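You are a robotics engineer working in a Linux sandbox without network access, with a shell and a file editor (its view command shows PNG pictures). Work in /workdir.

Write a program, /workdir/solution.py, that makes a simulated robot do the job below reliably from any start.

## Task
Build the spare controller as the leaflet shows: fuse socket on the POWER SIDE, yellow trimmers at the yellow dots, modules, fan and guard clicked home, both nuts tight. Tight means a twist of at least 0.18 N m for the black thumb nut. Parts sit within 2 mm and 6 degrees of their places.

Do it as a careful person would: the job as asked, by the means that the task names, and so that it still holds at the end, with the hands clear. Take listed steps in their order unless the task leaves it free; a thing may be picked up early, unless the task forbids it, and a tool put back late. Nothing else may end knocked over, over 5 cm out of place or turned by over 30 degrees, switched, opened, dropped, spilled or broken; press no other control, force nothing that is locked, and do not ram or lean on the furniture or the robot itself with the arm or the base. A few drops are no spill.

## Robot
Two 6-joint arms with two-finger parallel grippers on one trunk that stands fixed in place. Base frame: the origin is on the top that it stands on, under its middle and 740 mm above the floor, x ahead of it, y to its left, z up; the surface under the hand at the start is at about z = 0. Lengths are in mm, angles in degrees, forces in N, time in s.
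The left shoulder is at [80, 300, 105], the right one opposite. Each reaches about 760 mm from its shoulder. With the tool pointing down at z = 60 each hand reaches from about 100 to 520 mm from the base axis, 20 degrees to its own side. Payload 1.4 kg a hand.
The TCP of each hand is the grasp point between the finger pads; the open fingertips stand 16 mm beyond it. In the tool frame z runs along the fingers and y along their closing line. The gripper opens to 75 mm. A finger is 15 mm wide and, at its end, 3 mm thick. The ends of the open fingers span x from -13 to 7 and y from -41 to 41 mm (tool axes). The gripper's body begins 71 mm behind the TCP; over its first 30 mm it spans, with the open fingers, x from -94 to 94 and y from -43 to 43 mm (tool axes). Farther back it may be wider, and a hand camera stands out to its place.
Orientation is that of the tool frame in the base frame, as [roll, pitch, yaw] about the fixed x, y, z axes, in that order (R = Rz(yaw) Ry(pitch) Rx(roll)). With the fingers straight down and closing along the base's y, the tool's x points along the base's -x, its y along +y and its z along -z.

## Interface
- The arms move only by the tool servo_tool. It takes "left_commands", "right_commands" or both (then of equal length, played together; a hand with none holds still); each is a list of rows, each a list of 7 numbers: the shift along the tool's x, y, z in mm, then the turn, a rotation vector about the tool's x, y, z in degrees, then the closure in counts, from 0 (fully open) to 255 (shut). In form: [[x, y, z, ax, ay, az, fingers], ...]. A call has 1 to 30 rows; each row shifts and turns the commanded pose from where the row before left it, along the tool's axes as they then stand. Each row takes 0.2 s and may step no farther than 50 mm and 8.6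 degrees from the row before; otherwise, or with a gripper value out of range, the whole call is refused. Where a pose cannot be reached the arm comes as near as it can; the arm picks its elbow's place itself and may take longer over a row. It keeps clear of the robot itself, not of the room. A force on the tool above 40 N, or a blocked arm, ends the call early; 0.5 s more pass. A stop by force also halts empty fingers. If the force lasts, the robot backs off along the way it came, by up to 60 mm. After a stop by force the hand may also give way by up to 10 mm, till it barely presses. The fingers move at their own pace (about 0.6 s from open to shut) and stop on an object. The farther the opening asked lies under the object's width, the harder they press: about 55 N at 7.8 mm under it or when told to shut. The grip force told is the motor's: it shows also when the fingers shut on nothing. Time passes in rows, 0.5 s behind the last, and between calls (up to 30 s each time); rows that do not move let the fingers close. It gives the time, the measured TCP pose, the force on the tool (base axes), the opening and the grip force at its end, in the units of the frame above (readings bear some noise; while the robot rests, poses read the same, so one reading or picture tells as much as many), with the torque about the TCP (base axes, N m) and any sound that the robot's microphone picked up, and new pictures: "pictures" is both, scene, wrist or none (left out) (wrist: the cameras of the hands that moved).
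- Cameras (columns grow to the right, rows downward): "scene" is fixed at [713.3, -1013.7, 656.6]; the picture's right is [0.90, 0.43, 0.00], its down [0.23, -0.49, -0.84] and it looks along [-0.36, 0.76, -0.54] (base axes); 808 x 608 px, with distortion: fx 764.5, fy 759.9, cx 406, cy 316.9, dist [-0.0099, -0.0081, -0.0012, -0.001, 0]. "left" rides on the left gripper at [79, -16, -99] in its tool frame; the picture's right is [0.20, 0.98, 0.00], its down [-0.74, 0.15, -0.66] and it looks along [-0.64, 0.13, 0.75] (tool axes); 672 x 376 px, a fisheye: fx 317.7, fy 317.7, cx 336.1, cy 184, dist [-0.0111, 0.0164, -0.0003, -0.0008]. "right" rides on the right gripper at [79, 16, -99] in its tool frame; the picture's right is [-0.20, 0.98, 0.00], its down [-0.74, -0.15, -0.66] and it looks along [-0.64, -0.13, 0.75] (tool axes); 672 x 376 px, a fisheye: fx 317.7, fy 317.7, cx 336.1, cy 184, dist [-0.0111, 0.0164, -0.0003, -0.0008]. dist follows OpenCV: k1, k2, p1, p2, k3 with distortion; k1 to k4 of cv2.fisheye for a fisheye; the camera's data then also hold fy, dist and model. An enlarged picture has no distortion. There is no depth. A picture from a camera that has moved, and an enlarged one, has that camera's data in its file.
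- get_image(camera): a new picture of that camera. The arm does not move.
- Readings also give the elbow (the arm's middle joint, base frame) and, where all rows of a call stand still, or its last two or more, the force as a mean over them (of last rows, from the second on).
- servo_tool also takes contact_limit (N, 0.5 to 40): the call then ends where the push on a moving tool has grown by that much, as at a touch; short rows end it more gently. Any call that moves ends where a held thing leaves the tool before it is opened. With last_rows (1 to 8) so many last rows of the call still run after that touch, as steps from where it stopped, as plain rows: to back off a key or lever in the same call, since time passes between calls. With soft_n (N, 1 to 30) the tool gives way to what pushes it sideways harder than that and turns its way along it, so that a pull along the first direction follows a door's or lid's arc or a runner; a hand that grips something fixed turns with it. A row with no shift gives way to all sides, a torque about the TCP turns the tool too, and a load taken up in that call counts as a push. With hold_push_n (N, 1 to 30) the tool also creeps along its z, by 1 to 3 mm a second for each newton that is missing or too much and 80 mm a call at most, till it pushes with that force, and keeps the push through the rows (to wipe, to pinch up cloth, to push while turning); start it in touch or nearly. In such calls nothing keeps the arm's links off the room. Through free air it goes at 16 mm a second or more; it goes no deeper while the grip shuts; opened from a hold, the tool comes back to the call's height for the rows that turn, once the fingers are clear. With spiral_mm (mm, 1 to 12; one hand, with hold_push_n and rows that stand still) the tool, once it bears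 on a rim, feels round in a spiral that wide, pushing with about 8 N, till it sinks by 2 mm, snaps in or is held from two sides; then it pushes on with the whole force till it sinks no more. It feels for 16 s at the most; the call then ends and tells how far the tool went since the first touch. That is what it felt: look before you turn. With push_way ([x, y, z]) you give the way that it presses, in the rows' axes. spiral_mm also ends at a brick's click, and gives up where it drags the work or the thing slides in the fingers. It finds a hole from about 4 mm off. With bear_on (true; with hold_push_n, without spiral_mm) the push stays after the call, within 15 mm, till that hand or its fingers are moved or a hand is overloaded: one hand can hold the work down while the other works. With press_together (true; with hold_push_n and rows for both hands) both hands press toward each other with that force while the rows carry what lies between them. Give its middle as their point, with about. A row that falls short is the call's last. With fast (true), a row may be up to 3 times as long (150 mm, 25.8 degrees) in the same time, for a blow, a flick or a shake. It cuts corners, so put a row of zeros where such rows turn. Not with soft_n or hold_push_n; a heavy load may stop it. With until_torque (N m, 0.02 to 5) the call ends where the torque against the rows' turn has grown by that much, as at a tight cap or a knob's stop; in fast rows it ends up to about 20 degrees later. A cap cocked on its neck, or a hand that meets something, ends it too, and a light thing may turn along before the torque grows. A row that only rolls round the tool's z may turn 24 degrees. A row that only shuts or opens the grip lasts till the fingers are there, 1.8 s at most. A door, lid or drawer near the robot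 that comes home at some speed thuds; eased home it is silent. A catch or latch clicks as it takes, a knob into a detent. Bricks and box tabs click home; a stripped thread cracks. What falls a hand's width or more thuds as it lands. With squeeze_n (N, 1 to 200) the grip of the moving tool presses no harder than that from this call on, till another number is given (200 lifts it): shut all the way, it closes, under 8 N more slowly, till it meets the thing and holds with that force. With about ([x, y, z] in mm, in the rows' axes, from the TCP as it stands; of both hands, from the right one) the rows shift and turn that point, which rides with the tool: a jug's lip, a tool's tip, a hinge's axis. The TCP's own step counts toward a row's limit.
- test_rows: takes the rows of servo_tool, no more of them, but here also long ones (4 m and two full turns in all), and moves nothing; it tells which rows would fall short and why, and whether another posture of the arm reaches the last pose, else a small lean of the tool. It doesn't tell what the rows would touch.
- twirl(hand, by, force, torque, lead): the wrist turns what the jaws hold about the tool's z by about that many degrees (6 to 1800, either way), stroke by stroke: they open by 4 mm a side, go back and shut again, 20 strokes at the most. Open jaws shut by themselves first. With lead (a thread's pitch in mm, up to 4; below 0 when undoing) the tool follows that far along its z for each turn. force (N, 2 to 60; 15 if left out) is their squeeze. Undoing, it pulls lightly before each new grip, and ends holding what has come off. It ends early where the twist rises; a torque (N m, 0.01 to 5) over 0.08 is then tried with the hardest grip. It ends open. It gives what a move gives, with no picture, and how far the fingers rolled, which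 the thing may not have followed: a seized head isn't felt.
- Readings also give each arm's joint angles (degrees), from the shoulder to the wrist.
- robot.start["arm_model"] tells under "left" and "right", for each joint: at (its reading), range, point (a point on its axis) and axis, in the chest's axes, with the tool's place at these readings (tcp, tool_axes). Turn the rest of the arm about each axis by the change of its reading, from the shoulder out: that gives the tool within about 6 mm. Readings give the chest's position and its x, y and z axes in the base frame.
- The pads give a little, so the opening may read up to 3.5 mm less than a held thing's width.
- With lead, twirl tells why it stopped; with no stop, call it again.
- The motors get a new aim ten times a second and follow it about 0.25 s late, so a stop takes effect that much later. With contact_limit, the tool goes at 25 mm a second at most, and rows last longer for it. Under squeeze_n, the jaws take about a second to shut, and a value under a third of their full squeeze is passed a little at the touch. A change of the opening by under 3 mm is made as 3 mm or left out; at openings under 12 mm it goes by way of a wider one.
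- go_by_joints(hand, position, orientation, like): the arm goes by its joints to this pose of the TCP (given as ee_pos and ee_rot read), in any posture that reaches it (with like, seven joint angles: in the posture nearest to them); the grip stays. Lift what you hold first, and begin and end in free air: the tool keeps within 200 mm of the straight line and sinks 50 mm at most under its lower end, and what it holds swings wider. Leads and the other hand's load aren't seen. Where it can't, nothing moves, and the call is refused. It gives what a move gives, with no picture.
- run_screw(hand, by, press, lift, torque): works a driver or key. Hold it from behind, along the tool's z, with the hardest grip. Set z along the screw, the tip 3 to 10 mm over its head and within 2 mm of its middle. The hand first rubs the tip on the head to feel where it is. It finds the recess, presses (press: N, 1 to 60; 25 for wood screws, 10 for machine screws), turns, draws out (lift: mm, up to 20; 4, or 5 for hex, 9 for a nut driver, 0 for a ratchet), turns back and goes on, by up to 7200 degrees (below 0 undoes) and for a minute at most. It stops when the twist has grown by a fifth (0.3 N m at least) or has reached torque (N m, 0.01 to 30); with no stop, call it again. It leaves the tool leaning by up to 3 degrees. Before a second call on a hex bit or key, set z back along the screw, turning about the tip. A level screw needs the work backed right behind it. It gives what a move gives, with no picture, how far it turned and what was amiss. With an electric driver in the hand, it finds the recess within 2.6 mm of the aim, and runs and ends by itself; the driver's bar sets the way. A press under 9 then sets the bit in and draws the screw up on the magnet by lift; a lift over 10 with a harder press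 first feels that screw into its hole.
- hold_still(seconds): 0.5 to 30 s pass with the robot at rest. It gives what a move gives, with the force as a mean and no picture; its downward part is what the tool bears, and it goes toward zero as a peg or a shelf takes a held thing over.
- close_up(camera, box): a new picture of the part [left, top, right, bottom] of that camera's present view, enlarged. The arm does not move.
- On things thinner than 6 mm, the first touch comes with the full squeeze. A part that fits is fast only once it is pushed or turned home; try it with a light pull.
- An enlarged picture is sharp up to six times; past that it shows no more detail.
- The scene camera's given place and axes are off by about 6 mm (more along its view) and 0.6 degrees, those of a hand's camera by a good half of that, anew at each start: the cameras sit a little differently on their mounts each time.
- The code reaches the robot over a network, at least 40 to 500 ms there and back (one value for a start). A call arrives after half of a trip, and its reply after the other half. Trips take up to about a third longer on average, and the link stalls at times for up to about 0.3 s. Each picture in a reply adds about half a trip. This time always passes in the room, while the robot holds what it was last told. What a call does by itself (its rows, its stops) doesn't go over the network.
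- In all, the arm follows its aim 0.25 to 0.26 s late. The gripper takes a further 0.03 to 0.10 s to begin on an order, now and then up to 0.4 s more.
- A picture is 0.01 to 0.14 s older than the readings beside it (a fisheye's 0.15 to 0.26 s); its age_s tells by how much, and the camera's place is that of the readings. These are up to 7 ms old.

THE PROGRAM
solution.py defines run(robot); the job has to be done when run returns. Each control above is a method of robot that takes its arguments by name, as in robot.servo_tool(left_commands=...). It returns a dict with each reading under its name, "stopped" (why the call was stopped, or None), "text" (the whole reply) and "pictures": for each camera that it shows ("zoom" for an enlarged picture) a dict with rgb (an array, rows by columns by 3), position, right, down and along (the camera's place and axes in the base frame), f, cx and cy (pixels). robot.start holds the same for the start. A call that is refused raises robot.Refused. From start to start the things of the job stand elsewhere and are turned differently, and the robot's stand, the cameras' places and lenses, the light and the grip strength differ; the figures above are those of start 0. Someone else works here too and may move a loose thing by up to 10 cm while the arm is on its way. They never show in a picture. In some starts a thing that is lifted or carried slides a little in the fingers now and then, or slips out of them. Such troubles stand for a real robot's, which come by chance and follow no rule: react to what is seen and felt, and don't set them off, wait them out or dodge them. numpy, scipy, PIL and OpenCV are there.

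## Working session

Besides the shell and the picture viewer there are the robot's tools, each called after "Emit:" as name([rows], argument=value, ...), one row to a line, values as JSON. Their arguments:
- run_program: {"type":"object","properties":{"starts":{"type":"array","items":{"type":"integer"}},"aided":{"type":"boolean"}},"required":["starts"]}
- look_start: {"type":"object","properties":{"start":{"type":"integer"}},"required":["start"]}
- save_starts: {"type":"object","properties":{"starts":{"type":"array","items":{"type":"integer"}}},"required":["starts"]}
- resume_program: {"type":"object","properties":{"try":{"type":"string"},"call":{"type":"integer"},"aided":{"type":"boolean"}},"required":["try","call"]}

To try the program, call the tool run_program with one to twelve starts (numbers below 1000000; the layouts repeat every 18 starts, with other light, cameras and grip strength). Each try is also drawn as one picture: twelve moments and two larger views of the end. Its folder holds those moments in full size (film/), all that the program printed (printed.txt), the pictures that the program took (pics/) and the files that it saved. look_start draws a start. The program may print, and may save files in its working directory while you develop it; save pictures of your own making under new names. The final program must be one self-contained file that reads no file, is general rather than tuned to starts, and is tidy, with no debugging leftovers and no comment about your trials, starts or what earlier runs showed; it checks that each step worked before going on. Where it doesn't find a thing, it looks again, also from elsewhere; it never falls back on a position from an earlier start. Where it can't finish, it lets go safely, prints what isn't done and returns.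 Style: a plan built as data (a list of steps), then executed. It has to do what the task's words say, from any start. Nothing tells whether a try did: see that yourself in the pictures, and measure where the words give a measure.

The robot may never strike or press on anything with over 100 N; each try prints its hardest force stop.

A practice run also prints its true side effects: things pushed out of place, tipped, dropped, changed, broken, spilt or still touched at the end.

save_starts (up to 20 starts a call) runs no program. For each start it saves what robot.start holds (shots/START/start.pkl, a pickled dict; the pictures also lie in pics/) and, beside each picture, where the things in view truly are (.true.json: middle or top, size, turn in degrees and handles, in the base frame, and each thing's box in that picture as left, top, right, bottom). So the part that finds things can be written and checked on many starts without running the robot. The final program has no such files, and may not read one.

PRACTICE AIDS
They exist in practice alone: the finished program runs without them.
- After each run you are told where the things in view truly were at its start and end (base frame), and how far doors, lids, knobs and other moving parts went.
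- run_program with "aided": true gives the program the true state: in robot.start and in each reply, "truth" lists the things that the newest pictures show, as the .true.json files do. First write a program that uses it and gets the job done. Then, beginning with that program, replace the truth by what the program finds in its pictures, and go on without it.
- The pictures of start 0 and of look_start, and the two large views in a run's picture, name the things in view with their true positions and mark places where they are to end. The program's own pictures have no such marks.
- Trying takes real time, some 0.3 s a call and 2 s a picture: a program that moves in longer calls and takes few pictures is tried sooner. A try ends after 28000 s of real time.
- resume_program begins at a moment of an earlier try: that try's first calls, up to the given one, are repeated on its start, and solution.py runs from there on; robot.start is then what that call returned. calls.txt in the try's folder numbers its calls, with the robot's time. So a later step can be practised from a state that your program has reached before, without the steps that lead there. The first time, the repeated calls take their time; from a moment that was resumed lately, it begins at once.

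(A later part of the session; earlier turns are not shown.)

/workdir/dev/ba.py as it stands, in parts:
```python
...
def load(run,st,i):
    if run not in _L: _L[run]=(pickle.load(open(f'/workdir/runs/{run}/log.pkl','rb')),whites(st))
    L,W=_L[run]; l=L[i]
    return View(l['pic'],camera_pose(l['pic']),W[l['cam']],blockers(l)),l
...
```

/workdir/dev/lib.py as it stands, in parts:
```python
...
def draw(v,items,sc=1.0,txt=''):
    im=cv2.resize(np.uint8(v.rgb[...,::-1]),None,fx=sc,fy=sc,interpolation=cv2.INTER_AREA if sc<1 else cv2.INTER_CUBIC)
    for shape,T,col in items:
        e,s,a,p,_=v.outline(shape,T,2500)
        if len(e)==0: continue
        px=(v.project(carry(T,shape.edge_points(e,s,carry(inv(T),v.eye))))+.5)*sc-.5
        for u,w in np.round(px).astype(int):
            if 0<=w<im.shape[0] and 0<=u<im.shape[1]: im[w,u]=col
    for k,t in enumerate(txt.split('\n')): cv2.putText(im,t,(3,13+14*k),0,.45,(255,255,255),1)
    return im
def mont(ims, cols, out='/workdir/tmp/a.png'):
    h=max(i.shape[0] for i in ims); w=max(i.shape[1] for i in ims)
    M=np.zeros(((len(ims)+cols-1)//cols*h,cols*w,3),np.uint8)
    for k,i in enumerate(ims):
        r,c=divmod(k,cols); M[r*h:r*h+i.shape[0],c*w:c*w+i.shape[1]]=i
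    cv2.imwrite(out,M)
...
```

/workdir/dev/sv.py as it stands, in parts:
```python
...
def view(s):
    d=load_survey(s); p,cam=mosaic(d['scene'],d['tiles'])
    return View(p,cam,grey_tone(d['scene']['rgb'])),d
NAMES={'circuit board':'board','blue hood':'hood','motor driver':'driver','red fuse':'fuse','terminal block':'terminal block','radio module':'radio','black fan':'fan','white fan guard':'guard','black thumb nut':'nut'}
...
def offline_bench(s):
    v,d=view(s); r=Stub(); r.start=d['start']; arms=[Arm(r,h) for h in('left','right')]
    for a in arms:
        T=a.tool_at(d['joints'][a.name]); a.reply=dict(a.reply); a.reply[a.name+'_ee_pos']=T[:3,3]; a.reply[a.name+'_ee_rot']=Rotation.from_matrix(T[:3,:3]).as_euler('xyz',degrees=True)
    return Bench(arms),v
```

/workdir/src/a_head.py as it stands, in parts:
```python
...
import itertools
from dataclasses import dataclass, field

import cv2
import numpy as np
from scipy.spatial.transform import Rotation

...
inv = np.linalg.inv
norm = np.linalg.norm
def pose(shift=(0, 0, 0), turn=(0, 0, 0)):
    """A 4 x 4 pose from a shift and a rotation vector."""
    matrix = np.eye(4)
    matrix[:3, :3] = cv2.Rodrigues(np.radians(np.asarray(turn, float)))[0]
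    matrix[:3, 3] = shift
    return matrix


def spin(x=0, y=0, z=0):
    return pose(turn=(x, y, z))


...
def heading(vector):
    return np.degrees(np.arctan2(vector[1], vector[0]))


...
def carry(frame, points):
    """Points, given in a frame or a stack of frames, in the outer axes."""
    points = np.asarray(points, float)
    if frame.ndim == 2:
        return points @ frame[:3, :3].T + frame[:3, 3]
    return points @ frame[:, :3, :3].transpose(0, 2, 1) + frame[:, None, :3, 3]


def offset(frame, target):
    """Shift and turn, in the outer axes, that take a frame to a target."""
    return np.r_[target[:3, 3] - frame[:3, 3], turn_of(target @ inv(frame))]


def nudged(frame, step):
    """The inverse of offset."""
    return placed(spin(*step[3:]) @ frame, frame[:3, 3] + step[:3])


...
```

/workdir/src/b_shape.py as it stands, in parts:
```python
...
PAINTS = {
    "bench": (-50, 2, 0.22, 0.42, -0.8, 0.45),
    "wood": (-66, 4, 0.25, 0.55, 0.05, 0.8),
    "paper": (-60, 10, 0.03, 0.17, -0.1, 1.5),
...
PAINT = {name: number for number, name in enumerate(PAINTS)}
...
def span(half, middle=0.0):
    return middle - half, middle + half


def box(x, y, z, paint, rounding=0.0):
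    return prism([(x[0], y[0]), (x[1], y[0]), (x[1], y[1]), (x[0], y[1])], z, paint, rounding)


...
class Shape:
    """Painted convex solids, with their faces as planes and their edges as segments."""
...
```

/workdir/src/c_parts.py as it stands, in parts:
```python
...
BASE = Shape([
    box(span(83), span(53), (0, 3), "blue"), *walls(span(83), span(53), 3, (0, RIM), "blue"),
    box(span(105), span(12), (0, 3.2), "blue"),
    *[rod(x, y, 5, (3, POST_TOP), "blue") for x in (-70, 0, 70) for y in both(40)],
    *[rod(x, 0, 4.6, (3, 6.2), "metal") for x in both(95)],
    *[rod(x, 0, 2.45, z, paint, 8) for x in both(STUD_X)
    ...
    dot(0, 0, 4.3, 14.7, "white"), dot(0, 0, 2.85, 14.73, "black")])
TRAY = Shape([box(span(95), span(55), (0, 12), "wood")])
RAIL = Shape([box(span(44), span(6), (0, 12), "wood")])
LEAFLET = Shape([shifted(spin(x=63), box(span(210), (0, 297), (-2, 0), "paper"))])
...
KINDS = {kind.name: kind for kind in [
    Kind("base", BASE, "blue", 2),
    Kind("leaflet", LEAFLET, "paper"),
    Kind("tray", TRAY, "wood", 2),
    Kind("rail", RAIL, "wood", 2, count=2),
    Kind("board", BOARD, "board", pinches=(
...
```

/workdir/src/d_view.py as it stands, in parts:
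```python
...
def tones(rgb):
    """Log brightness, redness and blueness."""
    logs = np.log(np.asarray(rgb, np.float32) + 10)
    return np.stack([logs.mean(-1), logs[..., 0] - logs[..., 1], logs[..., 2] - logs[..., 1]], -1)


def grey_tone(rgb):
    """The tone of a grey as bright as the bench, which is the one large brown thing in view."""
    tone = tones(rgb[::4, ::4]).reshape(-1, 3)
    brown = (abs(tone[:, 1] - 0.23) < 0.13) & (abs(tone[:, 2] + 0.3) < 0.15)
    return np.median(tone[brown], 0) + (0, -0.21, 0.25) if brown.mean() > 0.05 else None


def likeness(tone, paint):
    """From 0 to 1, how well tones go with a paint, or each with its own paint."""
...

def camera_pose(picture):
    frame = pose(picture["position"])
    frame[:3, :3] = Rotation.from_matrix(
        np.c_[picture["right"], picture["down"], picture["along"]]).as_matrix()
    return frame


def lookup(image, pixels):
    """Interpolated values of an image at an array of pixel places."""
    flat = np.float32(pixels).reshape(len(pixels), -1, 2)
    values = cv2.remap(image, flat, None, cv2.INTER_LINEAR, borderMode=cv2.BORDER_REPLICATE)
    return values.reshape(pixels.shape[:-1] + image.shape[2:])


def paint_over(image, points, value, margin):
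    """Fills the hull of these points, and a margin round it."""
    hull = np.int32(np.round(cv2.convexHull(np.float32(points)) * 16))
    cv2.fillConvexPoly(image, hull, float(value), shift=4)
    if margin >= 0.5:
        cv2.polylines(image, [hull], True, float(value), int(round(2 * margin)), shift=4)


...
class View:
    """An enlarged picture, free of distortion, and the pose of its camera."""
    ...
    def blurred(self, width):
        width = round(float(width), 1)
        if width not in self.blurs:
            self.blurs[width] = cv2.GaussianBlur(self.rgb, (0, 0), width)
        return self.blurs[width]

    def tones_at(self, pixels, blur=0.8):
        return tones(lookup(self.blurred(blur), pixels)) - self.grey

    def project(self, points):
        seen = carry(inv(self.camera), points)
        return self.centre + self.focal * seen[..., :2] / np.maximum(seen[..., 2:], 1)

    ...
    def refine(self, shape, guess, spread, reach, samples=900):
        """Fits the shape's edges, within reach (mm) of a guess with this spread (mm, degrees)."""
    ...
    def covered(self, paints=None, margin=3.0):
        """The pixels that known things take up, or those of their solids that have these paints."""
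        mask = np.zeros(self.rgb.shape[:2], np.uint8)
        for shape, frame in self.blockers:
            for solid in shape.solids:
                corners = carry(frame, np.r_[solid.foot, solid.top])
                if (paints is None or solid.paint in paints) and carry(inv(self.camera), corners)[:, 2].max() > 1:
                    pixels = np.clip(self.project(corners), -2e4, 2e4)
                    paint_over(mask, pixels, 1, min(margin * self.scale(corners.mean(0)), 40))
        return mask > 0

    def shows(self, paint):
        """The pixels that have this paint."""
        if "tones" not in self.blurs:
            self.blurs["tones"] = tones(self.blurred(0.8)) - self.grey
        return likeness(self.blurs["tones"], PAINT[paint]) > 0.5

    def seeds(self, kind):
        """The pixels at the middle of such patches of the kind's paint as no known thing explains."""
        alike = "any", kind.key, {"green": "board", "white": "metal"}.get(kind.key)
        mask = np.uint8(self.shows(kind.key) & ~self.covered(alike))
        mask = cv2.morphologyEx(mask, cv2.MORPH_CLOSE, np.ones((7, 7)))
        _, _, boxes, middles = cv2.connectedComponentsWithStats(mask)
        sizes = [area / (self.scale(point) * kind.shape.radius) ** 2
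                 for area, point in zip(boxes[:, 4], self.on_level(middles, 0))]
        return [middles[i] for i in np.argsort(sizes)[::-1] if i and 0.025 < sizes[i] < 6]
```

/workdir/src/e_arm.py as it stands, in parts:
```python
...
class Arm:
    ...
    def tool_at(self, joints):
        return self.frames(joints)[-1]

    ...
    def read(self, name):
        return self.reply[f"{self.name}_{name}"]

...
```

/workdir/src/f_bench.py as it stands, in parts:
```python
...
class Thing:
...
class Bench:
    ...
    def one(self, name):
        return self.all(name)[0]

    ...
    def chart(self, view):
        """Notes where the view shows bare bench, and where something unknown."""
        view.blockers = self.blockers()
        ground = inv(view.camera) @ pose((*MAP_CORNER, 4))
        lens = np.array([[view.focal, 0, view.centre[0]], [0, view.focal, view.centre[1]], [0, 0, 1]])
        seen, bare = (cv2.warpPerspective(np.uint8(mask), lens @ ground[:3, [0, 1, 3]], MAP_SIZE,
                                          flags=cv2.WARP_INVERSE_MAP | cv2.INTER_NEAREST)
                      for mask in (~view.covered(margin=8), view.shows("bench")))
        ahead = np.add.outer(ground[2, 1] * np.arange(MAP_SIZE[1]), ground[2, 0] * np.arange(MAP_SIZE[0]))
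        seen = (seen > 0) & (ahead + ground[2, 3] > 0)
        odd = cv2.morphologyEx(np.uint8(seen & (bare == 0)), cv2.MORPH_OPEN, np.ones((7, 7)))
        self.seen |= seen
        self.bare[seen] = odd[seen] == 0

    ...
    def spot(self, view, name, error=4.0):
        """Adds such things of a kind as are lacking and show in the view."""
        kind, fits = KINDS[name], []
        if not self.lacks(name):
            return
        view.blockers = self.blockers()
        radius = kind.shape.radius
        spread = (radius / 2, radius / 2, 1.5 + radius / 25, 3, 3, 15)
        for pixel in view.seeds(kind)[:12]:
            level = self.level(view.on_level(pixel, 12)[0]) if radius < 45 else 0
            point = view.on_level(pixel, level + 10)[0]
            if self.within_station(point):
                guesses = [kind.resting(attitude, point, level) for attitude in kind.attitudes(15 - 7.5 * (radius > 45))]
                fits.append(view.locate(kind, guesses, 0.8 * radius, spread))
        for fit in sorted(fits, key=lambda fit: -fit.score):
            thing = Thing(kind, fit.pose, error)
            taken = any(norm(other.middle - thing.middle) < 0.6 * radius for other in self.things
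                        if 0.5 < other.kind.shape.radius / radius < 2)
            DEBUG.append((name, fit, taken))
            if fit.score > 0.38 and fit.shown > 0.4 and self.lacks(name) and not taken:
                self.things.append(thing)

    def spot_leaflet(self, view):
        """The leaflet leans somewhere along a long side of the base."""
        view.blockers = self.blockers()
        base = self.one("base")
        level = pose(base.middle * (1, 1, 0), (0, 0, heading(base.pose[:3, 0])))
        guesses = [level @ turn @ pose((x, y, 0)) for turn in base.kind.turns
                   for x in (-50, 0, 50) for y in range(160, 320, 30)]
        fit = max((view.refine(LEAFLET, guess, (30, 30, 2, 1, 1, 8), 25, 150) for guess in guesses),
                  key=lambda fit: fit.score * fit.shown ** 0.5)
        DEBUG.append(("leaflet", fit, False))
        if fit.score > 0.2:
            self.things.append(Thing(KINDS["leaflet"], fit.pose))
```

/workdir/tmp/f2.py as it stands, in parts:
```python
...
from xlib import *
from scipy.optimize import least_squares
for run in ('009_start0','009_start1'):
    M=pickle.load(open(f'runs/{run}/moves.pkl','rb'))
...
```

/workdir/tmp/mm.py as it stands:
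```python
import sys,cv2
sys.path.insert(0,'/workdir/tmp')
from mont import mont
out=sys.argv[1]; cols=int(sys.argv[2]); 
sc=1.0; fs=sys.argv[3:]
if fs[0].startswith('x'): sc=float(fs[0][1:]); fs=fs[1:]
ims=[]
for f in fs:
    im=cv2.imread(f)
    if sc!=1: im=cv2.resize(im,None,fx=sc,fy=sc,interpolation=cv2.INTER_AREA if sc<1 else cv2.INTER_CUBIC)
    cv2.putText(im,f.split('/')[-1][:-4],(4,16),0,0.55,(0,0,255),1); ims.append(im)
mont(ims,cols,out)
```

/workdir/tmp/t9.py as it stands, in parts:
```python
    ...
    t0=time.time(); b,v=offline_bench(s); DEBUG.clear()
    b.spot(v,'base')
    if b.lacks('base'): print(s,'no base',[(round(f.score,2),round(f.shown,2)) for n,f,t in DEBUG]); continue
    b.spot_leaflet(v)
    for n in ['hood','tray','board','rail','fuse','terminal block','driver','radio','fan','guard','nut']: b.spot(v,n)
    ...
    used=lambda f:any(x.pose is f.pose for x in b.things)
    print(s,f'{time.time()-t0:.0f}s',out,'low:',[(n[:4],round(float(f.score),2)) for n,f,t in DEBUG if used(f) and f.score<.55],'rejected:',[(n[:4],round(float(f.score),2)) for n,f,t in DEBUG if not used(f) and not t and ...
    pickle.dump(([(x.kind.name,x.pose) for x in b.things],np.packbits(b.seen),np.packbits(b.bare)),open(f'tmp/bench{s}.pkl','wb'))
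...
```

View /workdir/tmp/a.png

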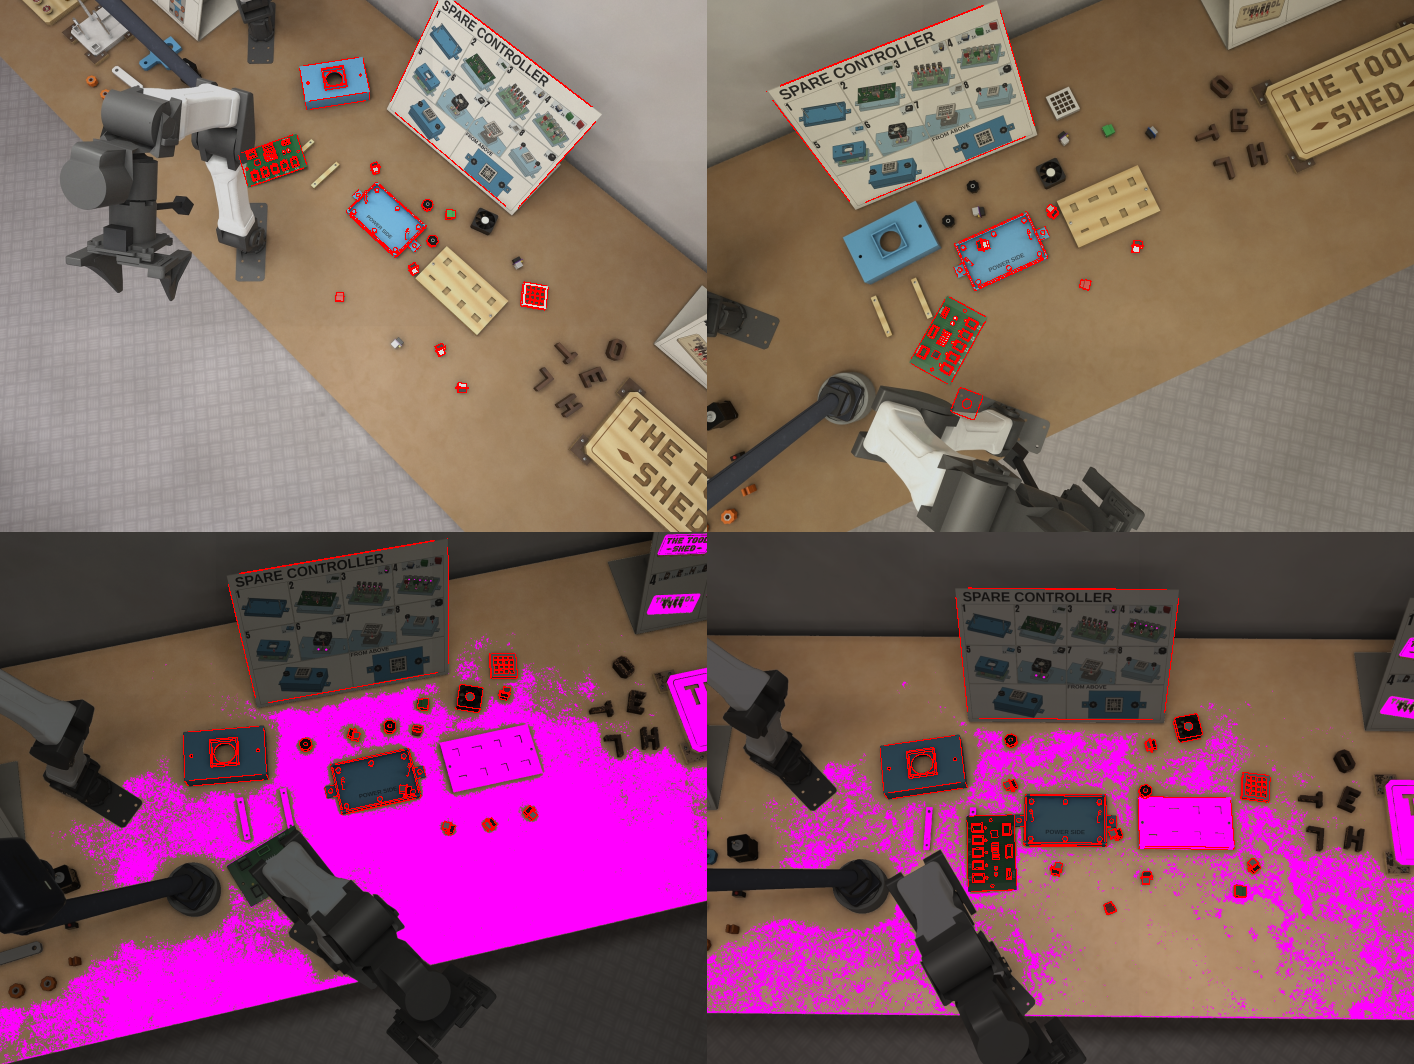

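```bash
cd /workdir; python3 - <<'E'
s=open('src/d_view.py').read()
a=s.index("                corners = carry(frame, np.r_[solid.foot"); b=s.index("        return mask > 0")
s=s[:a]+'''                corners = carry(frame, np.r_[solid.foot, solid.top])
                depth = carry(inv(self.camera), corners)[:, 2] - 40
                if (paints is None or solid.paint in paints) and depth.max() > 0:
                    cuts = [a + (b - a) * s / (s - t) for a, s in zip(corners[depth > 0], depth[depth > 0])
                            for b, t in zip(corners[depth < 0], depth[depth < 0])]
                    pixels = self.project(np.array([*corners[depth > 0], *cuts]))
                    paint_over(mask, pixels, 1, min(margin * self.focal / (depth.max() + 40), 40))
'''+s[b:]
a=s.index("    def shows(self, paint)"); b=s.index("    def seeds(")
s=s[:a]+'''    @cached_property
    def tone(self):
        return tones(self.blurred(0.8)) - self.grey

    @cached_property
    def bench(self):
        return likeness(self.tone, PAINT["bench"])

'''+s[b:]
s=s.replace("mask = np.uint8(self.shows(kind.key) & ~self.covered(alike))","mask = likeness(self.tone, PAINT[kind.key]) > np.maximum(self.bench, 0.5)\n        mask = np.uint8(mask & ~self.covered(alike))")
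open('src/d_view.py','w').write(s)
s=open('src/a_head.py').read()
s=s.replace("from dataclasses import dataclass, field\n","from dataclasses import dataclass\nfrom functools import cached_property\n")
open('src/a_head.py','w').write(s)
s=open('src/f_bench.py').read()
s=s.replace('view.shows("bench")','view.bench > 0.35').replace("fit.score > 0.38 and fit.shown > 0.4","fit.score * fit.shown ** 0.5 > 0.4 and fit.shown > 0.5").replace("key=lambda fit: -fit.score)","key=lambda fit: -fit.score * fit.shown ** 0.5)")
open('src/f_bench.py','w').write(s)
s=open('src/b_shape.py').read()
s=s.replace('"wood": (-66, 4, 0.25, 0.55, 0.05, 0.8)','"wood": (-67, 1, 0.25, 0.55, 0.1, 0.9)')
open('src/b_shape.py','w').write(s)
s=open('tmp/t9.py').read()
s=s.replace("    b.spot(v,'base')","    b.spot(v,'hood'); b.spot(v,'base')").replace("(n[:4],round(float(f.score),2)) for n,f,t in DEBUG if not used(f) and not t and f.score>.3","(n[:4],round(float(f.score),2),round(float(f.shown),2)) for n,f,t in DEBUG if not used(f) and not t and f.score*f.shown**.5>.3")
open('tmp/t9.py','w').write(s)
E
export OMP_NUM_THREADS=1; python3 tmp/t9.py 'range(100,109)' > tmp/o1 2>&1 & python3 tmp/t9.py 'range(109,118)' > tmp/o2 2>&1; wait; cat tmp/o1 tmp/o2; python3 tmp/mm.py tmp/a.png 3 tmp/map{100,101,104,108,112,116}.png
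```

```text
100 13s ['MISS fuse(hidden)'] low: [('driv', 0.51)] rejected: [('hood', 0.35, 0.79)] lacks ['rail']
101 15s [] low: [] rejected: [] lacks ['rail']
102 no base [(np.float64(0.78), np.float64(1.0)), (0.0, 0.0), (0.0, 0.0), (0.0, 0.0), (0.0, 0.0), (0.0, 0.0), (0.0, 0.0), (0.0, 0.0), (0.0, 0.0)]
103 15s [] low: [('leaf', 0.43)] rejected: [('hood', 0.36, 1.0)] lacks []
104 13s ['MISS driver'] low: [('rail', 0.42)] rejected: [] lacks ['rail']
105 13s ['MISS board'] low: [('base', 0.53)] rejected: [('boar', 0.47, 0.71), ('rail', 0.36, 1.0), ('rail', 0.3, 1.0), ('fan', 0.45, 0.54)] lacks ['rail']
106 14s ['MISS board(hidden)'] low: [('driv', 0.53)] rejected: [('fan', 0.74, 0.24), ('nut', 0.43, 0.5)] lacks []
107 15s [] low: [('driv', 0.45)] rejected: [] lacks ['rail']
108 16s [] low: [('leaf', 0.47), ('term', 0.51)] rejected: [('radi', 0.44, 0.97), ('radi', 0.35, 1.0)] lacks []
109 10s ['MISS hood(hidden)', 'MISS driver(hidden)', 'MISS driver(hidden)', 'MISS driver(hidden)', 'MISS driver(hidden)', 'MISS fuse(hidden)', 'MISS radio(hidden)'] low: [('term', 0.47)] rejected: [('hood', 0.99, 0.15), ('hood', 0.99, 0.15), ('rail', 0.33, 1.0), ('fan', 0.37, 1.0), ('fan', 0.35, 1.0)] lacks ['tray', 'rail']
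110 14s [] low: [] rejected: [] lacks ['rail']
111 19s ['MISS driver(hidden)', 'MISS terminal block', 'EXTRA driver'] low: [('rail', 0.46)] rejected: [('term', 0.47, 0.45)] lacks []
112 16s ['MISS driver'] low: [('driv', 0.54)] rejected: [('rail', 0.35, 1.0), ('rail', 0.3, 1.0), ('driv', 0.37, 0.93), ('fan', 0.32, 0.94)] lacks ['rail']
113 13s ['MISS board', 'MISS driver(hidden)'] low: [('driv', 0.53)] rejected: [('boar', 0.73, 0.41)] lacks ['rail']
114 no base [(np.float64(0.76), np.float64(1.0)), (0.0, 0.0), (0.0, 0.0), (0.0, 0.0), (0.0, 0.0), (0.0, 0.0), (0.0, 0.0), (0.0, 0.0), (0.0, 0.0), (0.0, 0.0), (0.0, 0.0)]
115 15s [] low: [] rejected: [('hood', 0.3, 1.0), ('fan', 0.77, 0.23)] lacks ['rail']
116 18s [] low: [('rail', 0.5)] rejected: [('radi', 0.4, 1.0), ('fan', 0.59, 0.42)] lacks []
117 14s [] low: [('driv', 0.43)] rejected: [] lacks ['rail']
```

View /workdir/tmp/a.png

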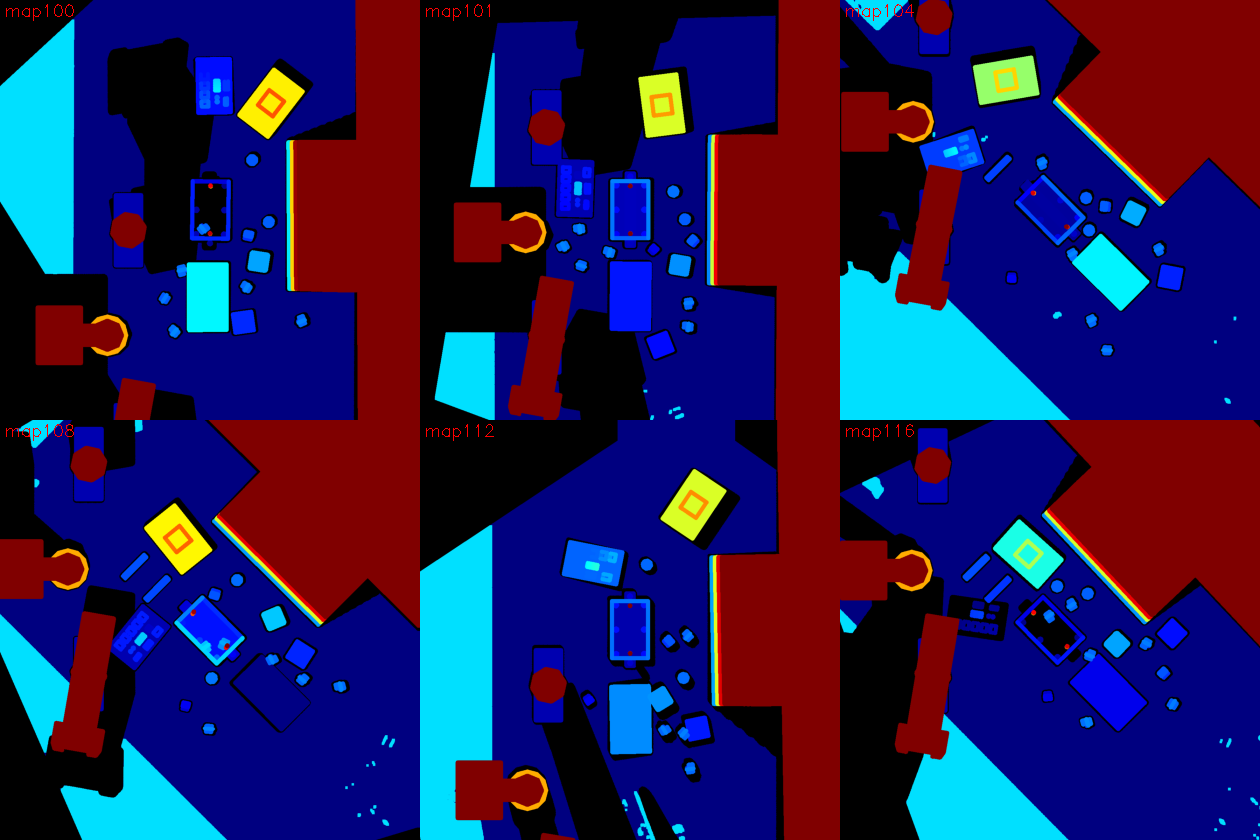

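```bash
cd /workdir; cat > src/g_calibration.py <<'E'


# ---------------------------------------------------------------- calibration

class Calibration:
    """Finds the arms' trims, the scene camera's error and the base's place from sightings of the base."""
    SPREAD = np.r_[[1, 1.5, 1.5, 3, 3, 3] * 2, [7] * 3, [0.4] * 3, 50, 50, 10]

    def __init__(self, arms, scene_camera, base_pose):
        self.arms, self.given, self.sightings = arms, scene_camera, []
        self.prior = np.r_[np.zeros(18), base_pose[:2, 3], heading(base_pose[:3, 0])]
        self.state = self.prior

    def camera(self, state, arm=None, joints=None):
        if arm is None:
            return nudged(self.given, state[12:18])
        return arm.tool_at(joints + state[6 * self.arms.index(arm):][:6]) @ arm.mount

    @staticmethod
    def base(state):
        return pose((*state[18:20], 0), (0, 0, state[20]))

    def misses(self, state):
        misses = [(state - self.prior) / self.SPREAD]
        for arm, joints, seen, weights in self.sightings:
            frame = self.camera(state, arm, joints) @ seen
            misses.append(weights @ min((offset(frame @ turn, self.base(state)) for turn in KINDS["base"].turns),
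                                        key=lambda miss: norm(miss[3:])))
        return np.concatenate(misses)

    def add(self, view, fit, arm=None):
        seen = inv(view.camera) @ fit.pose
        slack = np.diag([0.5 + 0.002 * norm(seen[:3, 3])] * 3 + [0.25] * 3) ** 2
        self.sightings.append((arm, arm and arm.read_joints, seen, inv(np.linalg.cholesky(fit.spread + slack))))
        self.state = least_squares(self.misses, self.state, x_scale=self.SPREAD, loss="soft_l1", f_scale=2).x
        for number, each in enumerate(self.arms):
            each.trim = self.state[6 * number:][:6]
E
python3 - <<'E'
s=open('src/a_head.py').read()
s=s.replace("from scipy.spatial","from scipy.optimize import least_squares\nfrom scipy.spatial")
open('src/a_head.py','w').write(s)
s=open('src/d_view.py').read()
s=s.replace('''def camera_pose(''','''def evenly_lit(rgb, grey):
    """A wide picture without the slow changes of the light on the bench."""
    tone = tones(rgb[::8, ::8]) - grey
    bench = np.float32(likeness(tone, PAINT["bench"]) > 0.7)
    light = cv2.GaussianBlur(bench * tone[..., 0], (0, 0), 9) / (cv2.GaussianBlur(bench, (0, 0), 9) + 0.02)
    return rgb * cv2.resize(np.exp(-light), rgb.shape[1::-1])[..., None]


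def camera_pose(''')
open('src/d_view.py','w').write(s)
s=open('dev/sv.py').read()
s=s.replace("    return View(p,cam,grey_tone(d['scene']['rgb'])),d","    g=grey_tone(d['scene']['rgb']); p['rgb']=evenly_lit(p['rgb'],g)\n    return View(p,cam,g),d")
open('dev/sv.py','w').write(s)
E
sed -i 's/im=cv2.resize(np.uint8(v.rgb\[...,::-1\])/im=cv2.resize(np.uint8(v.rgb[...,::-1].clip(0,255))/' dev/lib.py
cat > tmp/t11.py <<'E'
import sys; sys.path.insert(0,'/workdir/dev')
from sv import *
ims=[]
for s in (103,104,108,110,111,112,116,117):
    b,v=offline_bench(s); b.things=[Thing(KINDS[n],T) for n,T in pickle.load(open(f'tmp/bench{s}.pkl','rb'))[0]]
    B=b.one('base').pose; f=v.refine(BASE,B,(5,5),2); c=Calibration(b.arms,v.camera,B); c.add(v,f); cam=c.camera(c.state); C=cam@inv(v.camera); v.camera=cam
    print(s,'z before',[round(x.foot) for x in b.things if x.kind.name in('base','hood','tray')],'after',[round(carry(C@x.pose,(0,0,0))[2],1) for x in b.things if x.kind.name in('base','hood','tray','leaflet')],'sd',np.sqrt(np.diag(f.spread)))
    B=c.base(c.state); B=B if carry(inv(B),b.one('tray').middle)[0]>0 else B@spin(z=180)
    g=np.stack(np.meshgrid(np.arange(-320,-150,.5),np.arange(70,-80,-.5)),-1); P=carry(B,np.c_[g.reshape(-1,2),np.full(g.size//2,12)])
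    px=v.project(P).reshape(g.shape); ims.append(np.uint8(lookup(v.rgb,px)[...,::-1].clip(0,255)).copy())
    t=v.tones_at(v.project(carry(B,[(-190,y,12) for y in(-25,-10,5)]+[(-235,20,0),(246,0,12),(246,45,12)]))); print('   ',t[:,0],np.degrees(np.arctan2(t[:,2],t[:,1])).round(),norm(t[:,1:],axis=1))
mont(ims,4)
E
python3 tmp/t11.py
```

```text
103 z before [12, 9, -6] after [np.float64(0.8), np.float64(0.5), np.float64(-11.7), np.float64(-11.0)] sd [0.4  0.73 2.69 0.68 0.6  0.21]
    [ 0.48  0.39  0.51 -0.01  0.36  0.49] [-69. -67. -70. -53. -62. -65.] [0.28 0.35 0.27 0.34 0.36 0.31]
104 z before [-3, -10, -1] after [np.float64(5.9), np.float64(0.5), np.float64(9.5), np.float64(9.6)] sd [0.52 0.91 2.96 0.92 0.87 0.29]
    [0.44 0.38 0.46 0.03 0.33 0.42] [-76. -69. -80. -53. -64. -68.] [0.26 0.33 0.23 0.35 0.35 0.29]
108 z before [4, -10, -17] after [np.float64(11.4), np.float64(3.1), np.float64(9.9), np.float64(-9.4)] sd [0.79 0.49 3.13 0.85 0.94 0.27]
    [0.43 0.37 0.46 0.05 0.34 0.46] [-77. -71. -81. -52. -66. -73.] [0.22 0.29 0.2  0.32 0.34 0.26]
110 z before [-2, -7, -10] after [np.float64(4.0), np.float64(3.0), np.float64(10.7), np.float64(2.5)] sd [0.54 0.51 2.44 0.84 0.8  0.26]
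    [0.48 0.41 0.51 0.   0.34 0.43] [-71. -68. -73. -49. -64. -68.] [0.27 0.33 0.24 0.32 0.34 0.28]
111 z before [7, 5, -15] after [np.float64(1.2), np.float64(-0.2), np.float64(-2.7), np.float64(-11.5)] sd [1.17 0.93 2.2  0.34 0.39 0.2 ]
    [0.45 0.38 0.5  0.05 0.38 0.47] [-69. -66. -70. -51. -63. -66.] [0.28 0.34 0.25 0.34 0.38 0.31]
112 z before [2, -1, -11] after [np.float64(2.4), np.float64(0.4), np.float64(1.2), np.float64(-1.7)] sd [1.53 2.06 2.36 0.23 0.32 0.19]
    [-0.27  0.4   0.52  0.03  0.36  0.46] [-127.  -68.  -68.  -52.  -65.  -66.] [0.54 0.35 0.26 0.35 0.37 0.32]
116 z before [-11, -12, -6] after [np.float64(-0.6), np.float64(-0.5), np.float64(10.4), np.float64(2.9)] sd [0.59 0.56 2.47 1.17 1.12 0.25]
    [0.47 0.4  0.52 0.01 0.35 0.39] [-68. -65. -70. -50. -63. -65.] [0.28 0.33 0.26 0.33 0.36 0.34]
117 z before [-1, -15, -12] after [np.float64(12.5), np.float64(3.9), np.float64(18.1), np.float64(9.3)] sd [0.93 0.4  3.38 0.9  0.85 0.22]
    [ 0.45  0.42  0.53 -0.07  0.35  0.48] [-65. -66. -67. -49. -63. -66.] [0.32 0.33 0.27 0.3  0.37 0.31]
```

View /workdir/tmp/a.png

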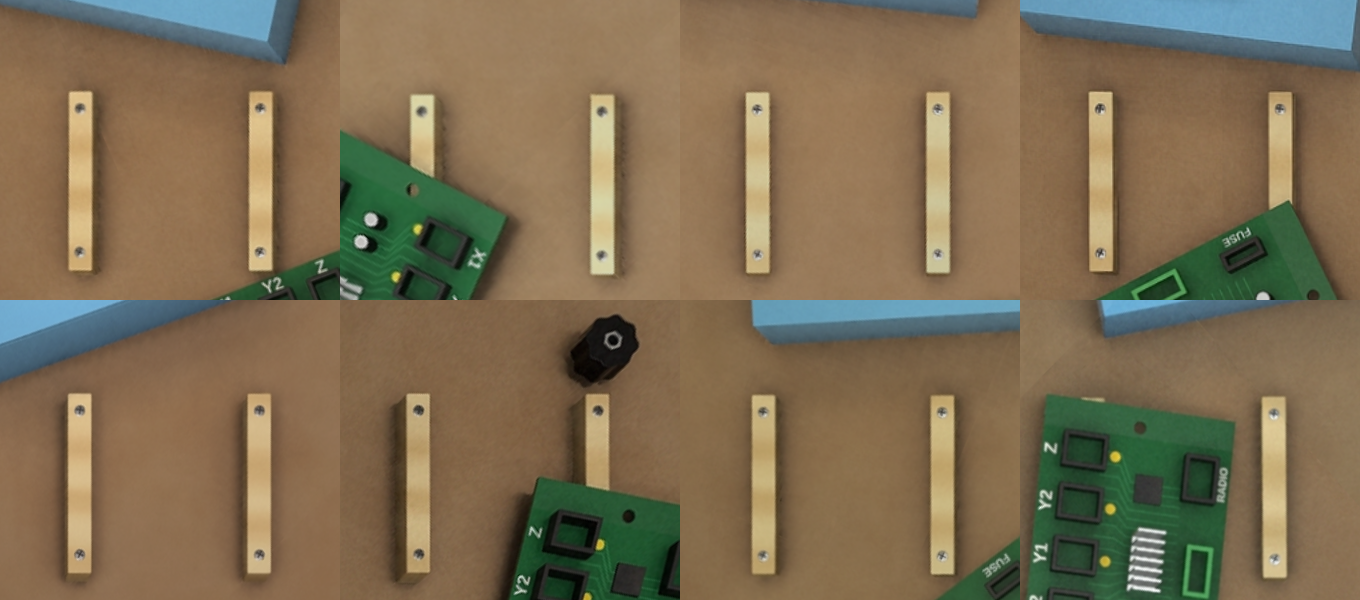

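```bash
cd /workdir; python3 - <<'E'
s=open('src/c_parts.py').read()
s=s.replace('''TRAY = Shape([box(span(95), span(55), (0, 12), "wood")])
RAIL = Shape([box(span(44), span(6), (0, 12), "wood")])''','''TRAY, RAIL = (Shape([box(span(x), span(y), (0, 11.9), "any"), box(span(x), span(y), (11.9, 12), "wood")])
              for x, y in ((95, 55), (45, 6)))''')
open('src/c_parts.py','w').write(s)
s=open('src/b_shape.py').read()
s=s.replace('"wood": (-67, 1, 0.25, 0.55, 0.1, 0.9)','"wood": (-68, 2, 0.22, 0.5, 0.33, 1.2)').replace('"bench": (-50, 2, 0.22, 0.42, -0.8, 0.45)','"bench": (-50, 2, 0.22, 0.42, -0.8, 0.1)')
open('src/b_shape.py','w').write(s)
s=open('src/d_view.py').read()
s=s.replace('''bench = np.float32(likeness(tone, PAINT["bench"]) > 0.7)''','''bench = np.float32(likeness(tone * (0.2, 1, 1), PAINT["bench"]) > 0.8)''')
open('src/d_view.py','w').write(s)
s=open('src/f_bench.py').read()
s=s.replace("        spread = (radius / 2, radius / 2, 1.5 + radius / 25, 3, 3, 15)\n","        give = 1 if radius < 30 or name in (\"base\", \"board\") else 0.03\n        spread = (radius / 2, radius / 2, give * (1.5 + radius / 25), 3 * give, 3 * give, 15)\n")
s=s.replace("(30, 30, 2, 1, 1, 8)","(30, 30, 0.1, 0.1, 0.1, 8)").replace("view.bench > 0.35","view.bench > 0.5")
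open('src/f_bench.py','w').write(s)
s=open('tmp/t9.py').read()
s=s.replace("    b.spot_leaflet(v)","    B=b.one('base').pose; f=v.refine(BASE,B,(5,5),2); c=Calibration(b.arms,v.camera,B); c.add(v,f); v.camera=c.camera(c.state); b.things=[Thing(KINDS['base'],c.base(c.state))]\n    b.spot_leaflet(v)")
open('tmp/t9.py','w').write(s)
E
export OMP_NUM_THREADS=1; python3 tmp/t9.py 'range(100,109)' > tmp/o1 2>&1 & python3 tmp/t9.py 'range(109,118)' > tmp/o2 2>&1; wait; cat tmp/o1 tmp/o2 | cut -c1-260; python3 tmp/mm.py tmp/a.png 3 tmp/map{101,104,112}.png
```

```text
100 14s ['MISS fuse(hidden)'] low: [('leaf', 0.5), ('driv', 0.5)] rejected: [('hood', 0.79, 1.0), ('base', 0.83, 0.62), ('rail', 0.95, 0.41)] lacks ['rail']
101 14s [] low: [] rejected: [('hood', 0.75, 0.95), ('base', 0.8, 1.0), ('rail', 0.89, 0.21), ('fan', 0.7, 0.23)] lacks ['rail']
102 no base [(np.float64(0.77), np.float64(1.0)), (0.0, 0.0), (0.0, 0.0), (0.0, 0.0), (0.0, 0.0), (0.0, 0.0), (0.0, 0.0), (0.0, 0.0), (0.0, 0.0)]
103 13s ['MISS fuse'] low: [('leaf', 0.43)] rejected: [('hood', 0.65, 1.0), ('hood', 0.37, 1.0), ('base', 0.93, 1.0)] lacks []
104 13s ['MISS driver'] low: [('leaf', 0.51)] rejected: [('hood', 0.78, 1.0), ('base', 0.82, 1.0), ('rail', 0.38, 0.65)] lacks ['rail']
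105 15s ['MISS board'] low: [('leaf', 0.36)] rejected: [('hood', 0.77, 1.0), ('base', 0.53, 1.0), ('boar', 0.45, 0.75)] lacks ['rail']
106 14s ['MISS board(hidden)'] low: [('leaf', 0.41), ('driv', 0.53)] rejected: [('hood', 0.77, 1.0), ('base', 0.87, 1.0), ('fan', 0.79, 0.23), ('nut', 0.43, 0.54)] lacks []
107 15s [] low: [('leaf', 0.53), ('tray', 0.5), ('driv', 0.44)] rejected: [('hood', 0.8, 1.0), ('base', 0.59, 1.0)] lacks ['rail']
108 17s [] low: [('leaf', 0.42), ('term', 0.51)] rejected: [('hood', 0.82, 1.0), ('base', 0.72, 1.0), ('radi', 0.45, 0.98), ('fan', 0.71, 0.33), ('fan', 0.74, 0.28), ('nut', 0.33, 0.83)] lacks []
109 10s ['MISS hood(hidden)', 'MISS driver(hidden)', 'MISS driver(hidden)', 'MISS driver(hidden)', 'MISS driver(hidden)', 'MISS fuse(hidden)', 'MISS radio(hidden)'] low: [('leaf', 0.5), ('term', 0.47)] rejected: [('hood', 0.99, 0.15), ('base', 0.81, 0.66), ('h
110 15s [] low: [('leaf', 0.51), ('term', 0.53)] rejected: [('hood', 0.78, 1.0), ('base', 0.61, 1.0)] lacks []
111 15s ['MISS driver(hidden)', 'MISS terminal block', 'EXTRA driver'] low: [('leaf', 0.42)] rejected: [('hood', 0.53, 1.0), ('base', 0.79, 1.0), ('term', 0.41, 0.77)] lacks []
112 14s ['MISS driver'] low: [('leaf', 0.53), ('driv', 0.54)] rejected: [('hood', 0.81, 1.0), ('base', 0.85, 1.0), ('driv', 0.36, 0.94), ('fan', 0.32, 0.96)] lacks []
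113 16s ['MISS driver(hidden)'] low: [('leaf', 0.53), ('driv', 0.52)] rejected: [('hood', 0.82, 1.0), ('base', 0.58, 1.0), ('nut', 0.47, 0.79)] lacks ['rail']
114 no base [(np.float64(0.76), np.float64(1.0)), (0.0, 0.0), (0.0, 0.0), (0.0, 0.0), (0.0, 0.0), (0.0, 0.0), (0.0, 0.0), (0.0, 0.0), (0.0, 0.0), (0.0, 0.0), (0.0, 0.0)]
115 16s [] low: [('leaf', 0.4)] rejected: [('hood', 0.75, 1.0), ('base', 0.87, 1.0), ('fan', 0.78, 0.24)] lacks ['rail']
116 18s [] low: [('leaf', 0.35)] rejected: [('hood', 0.73, 1.0), ('base', 0.59, 1.0), ('radi', 0.39, 1.0), ('fan', 0.54, 0.48)] lacks []
117 15s [] low: [('leaf', 0.54), ('hood', 0.52), ('driv', 0.44)] rejected: [('hood', 0.78, 1.0), ('base', 0.62, 1.0)] lacks ['rail']
```

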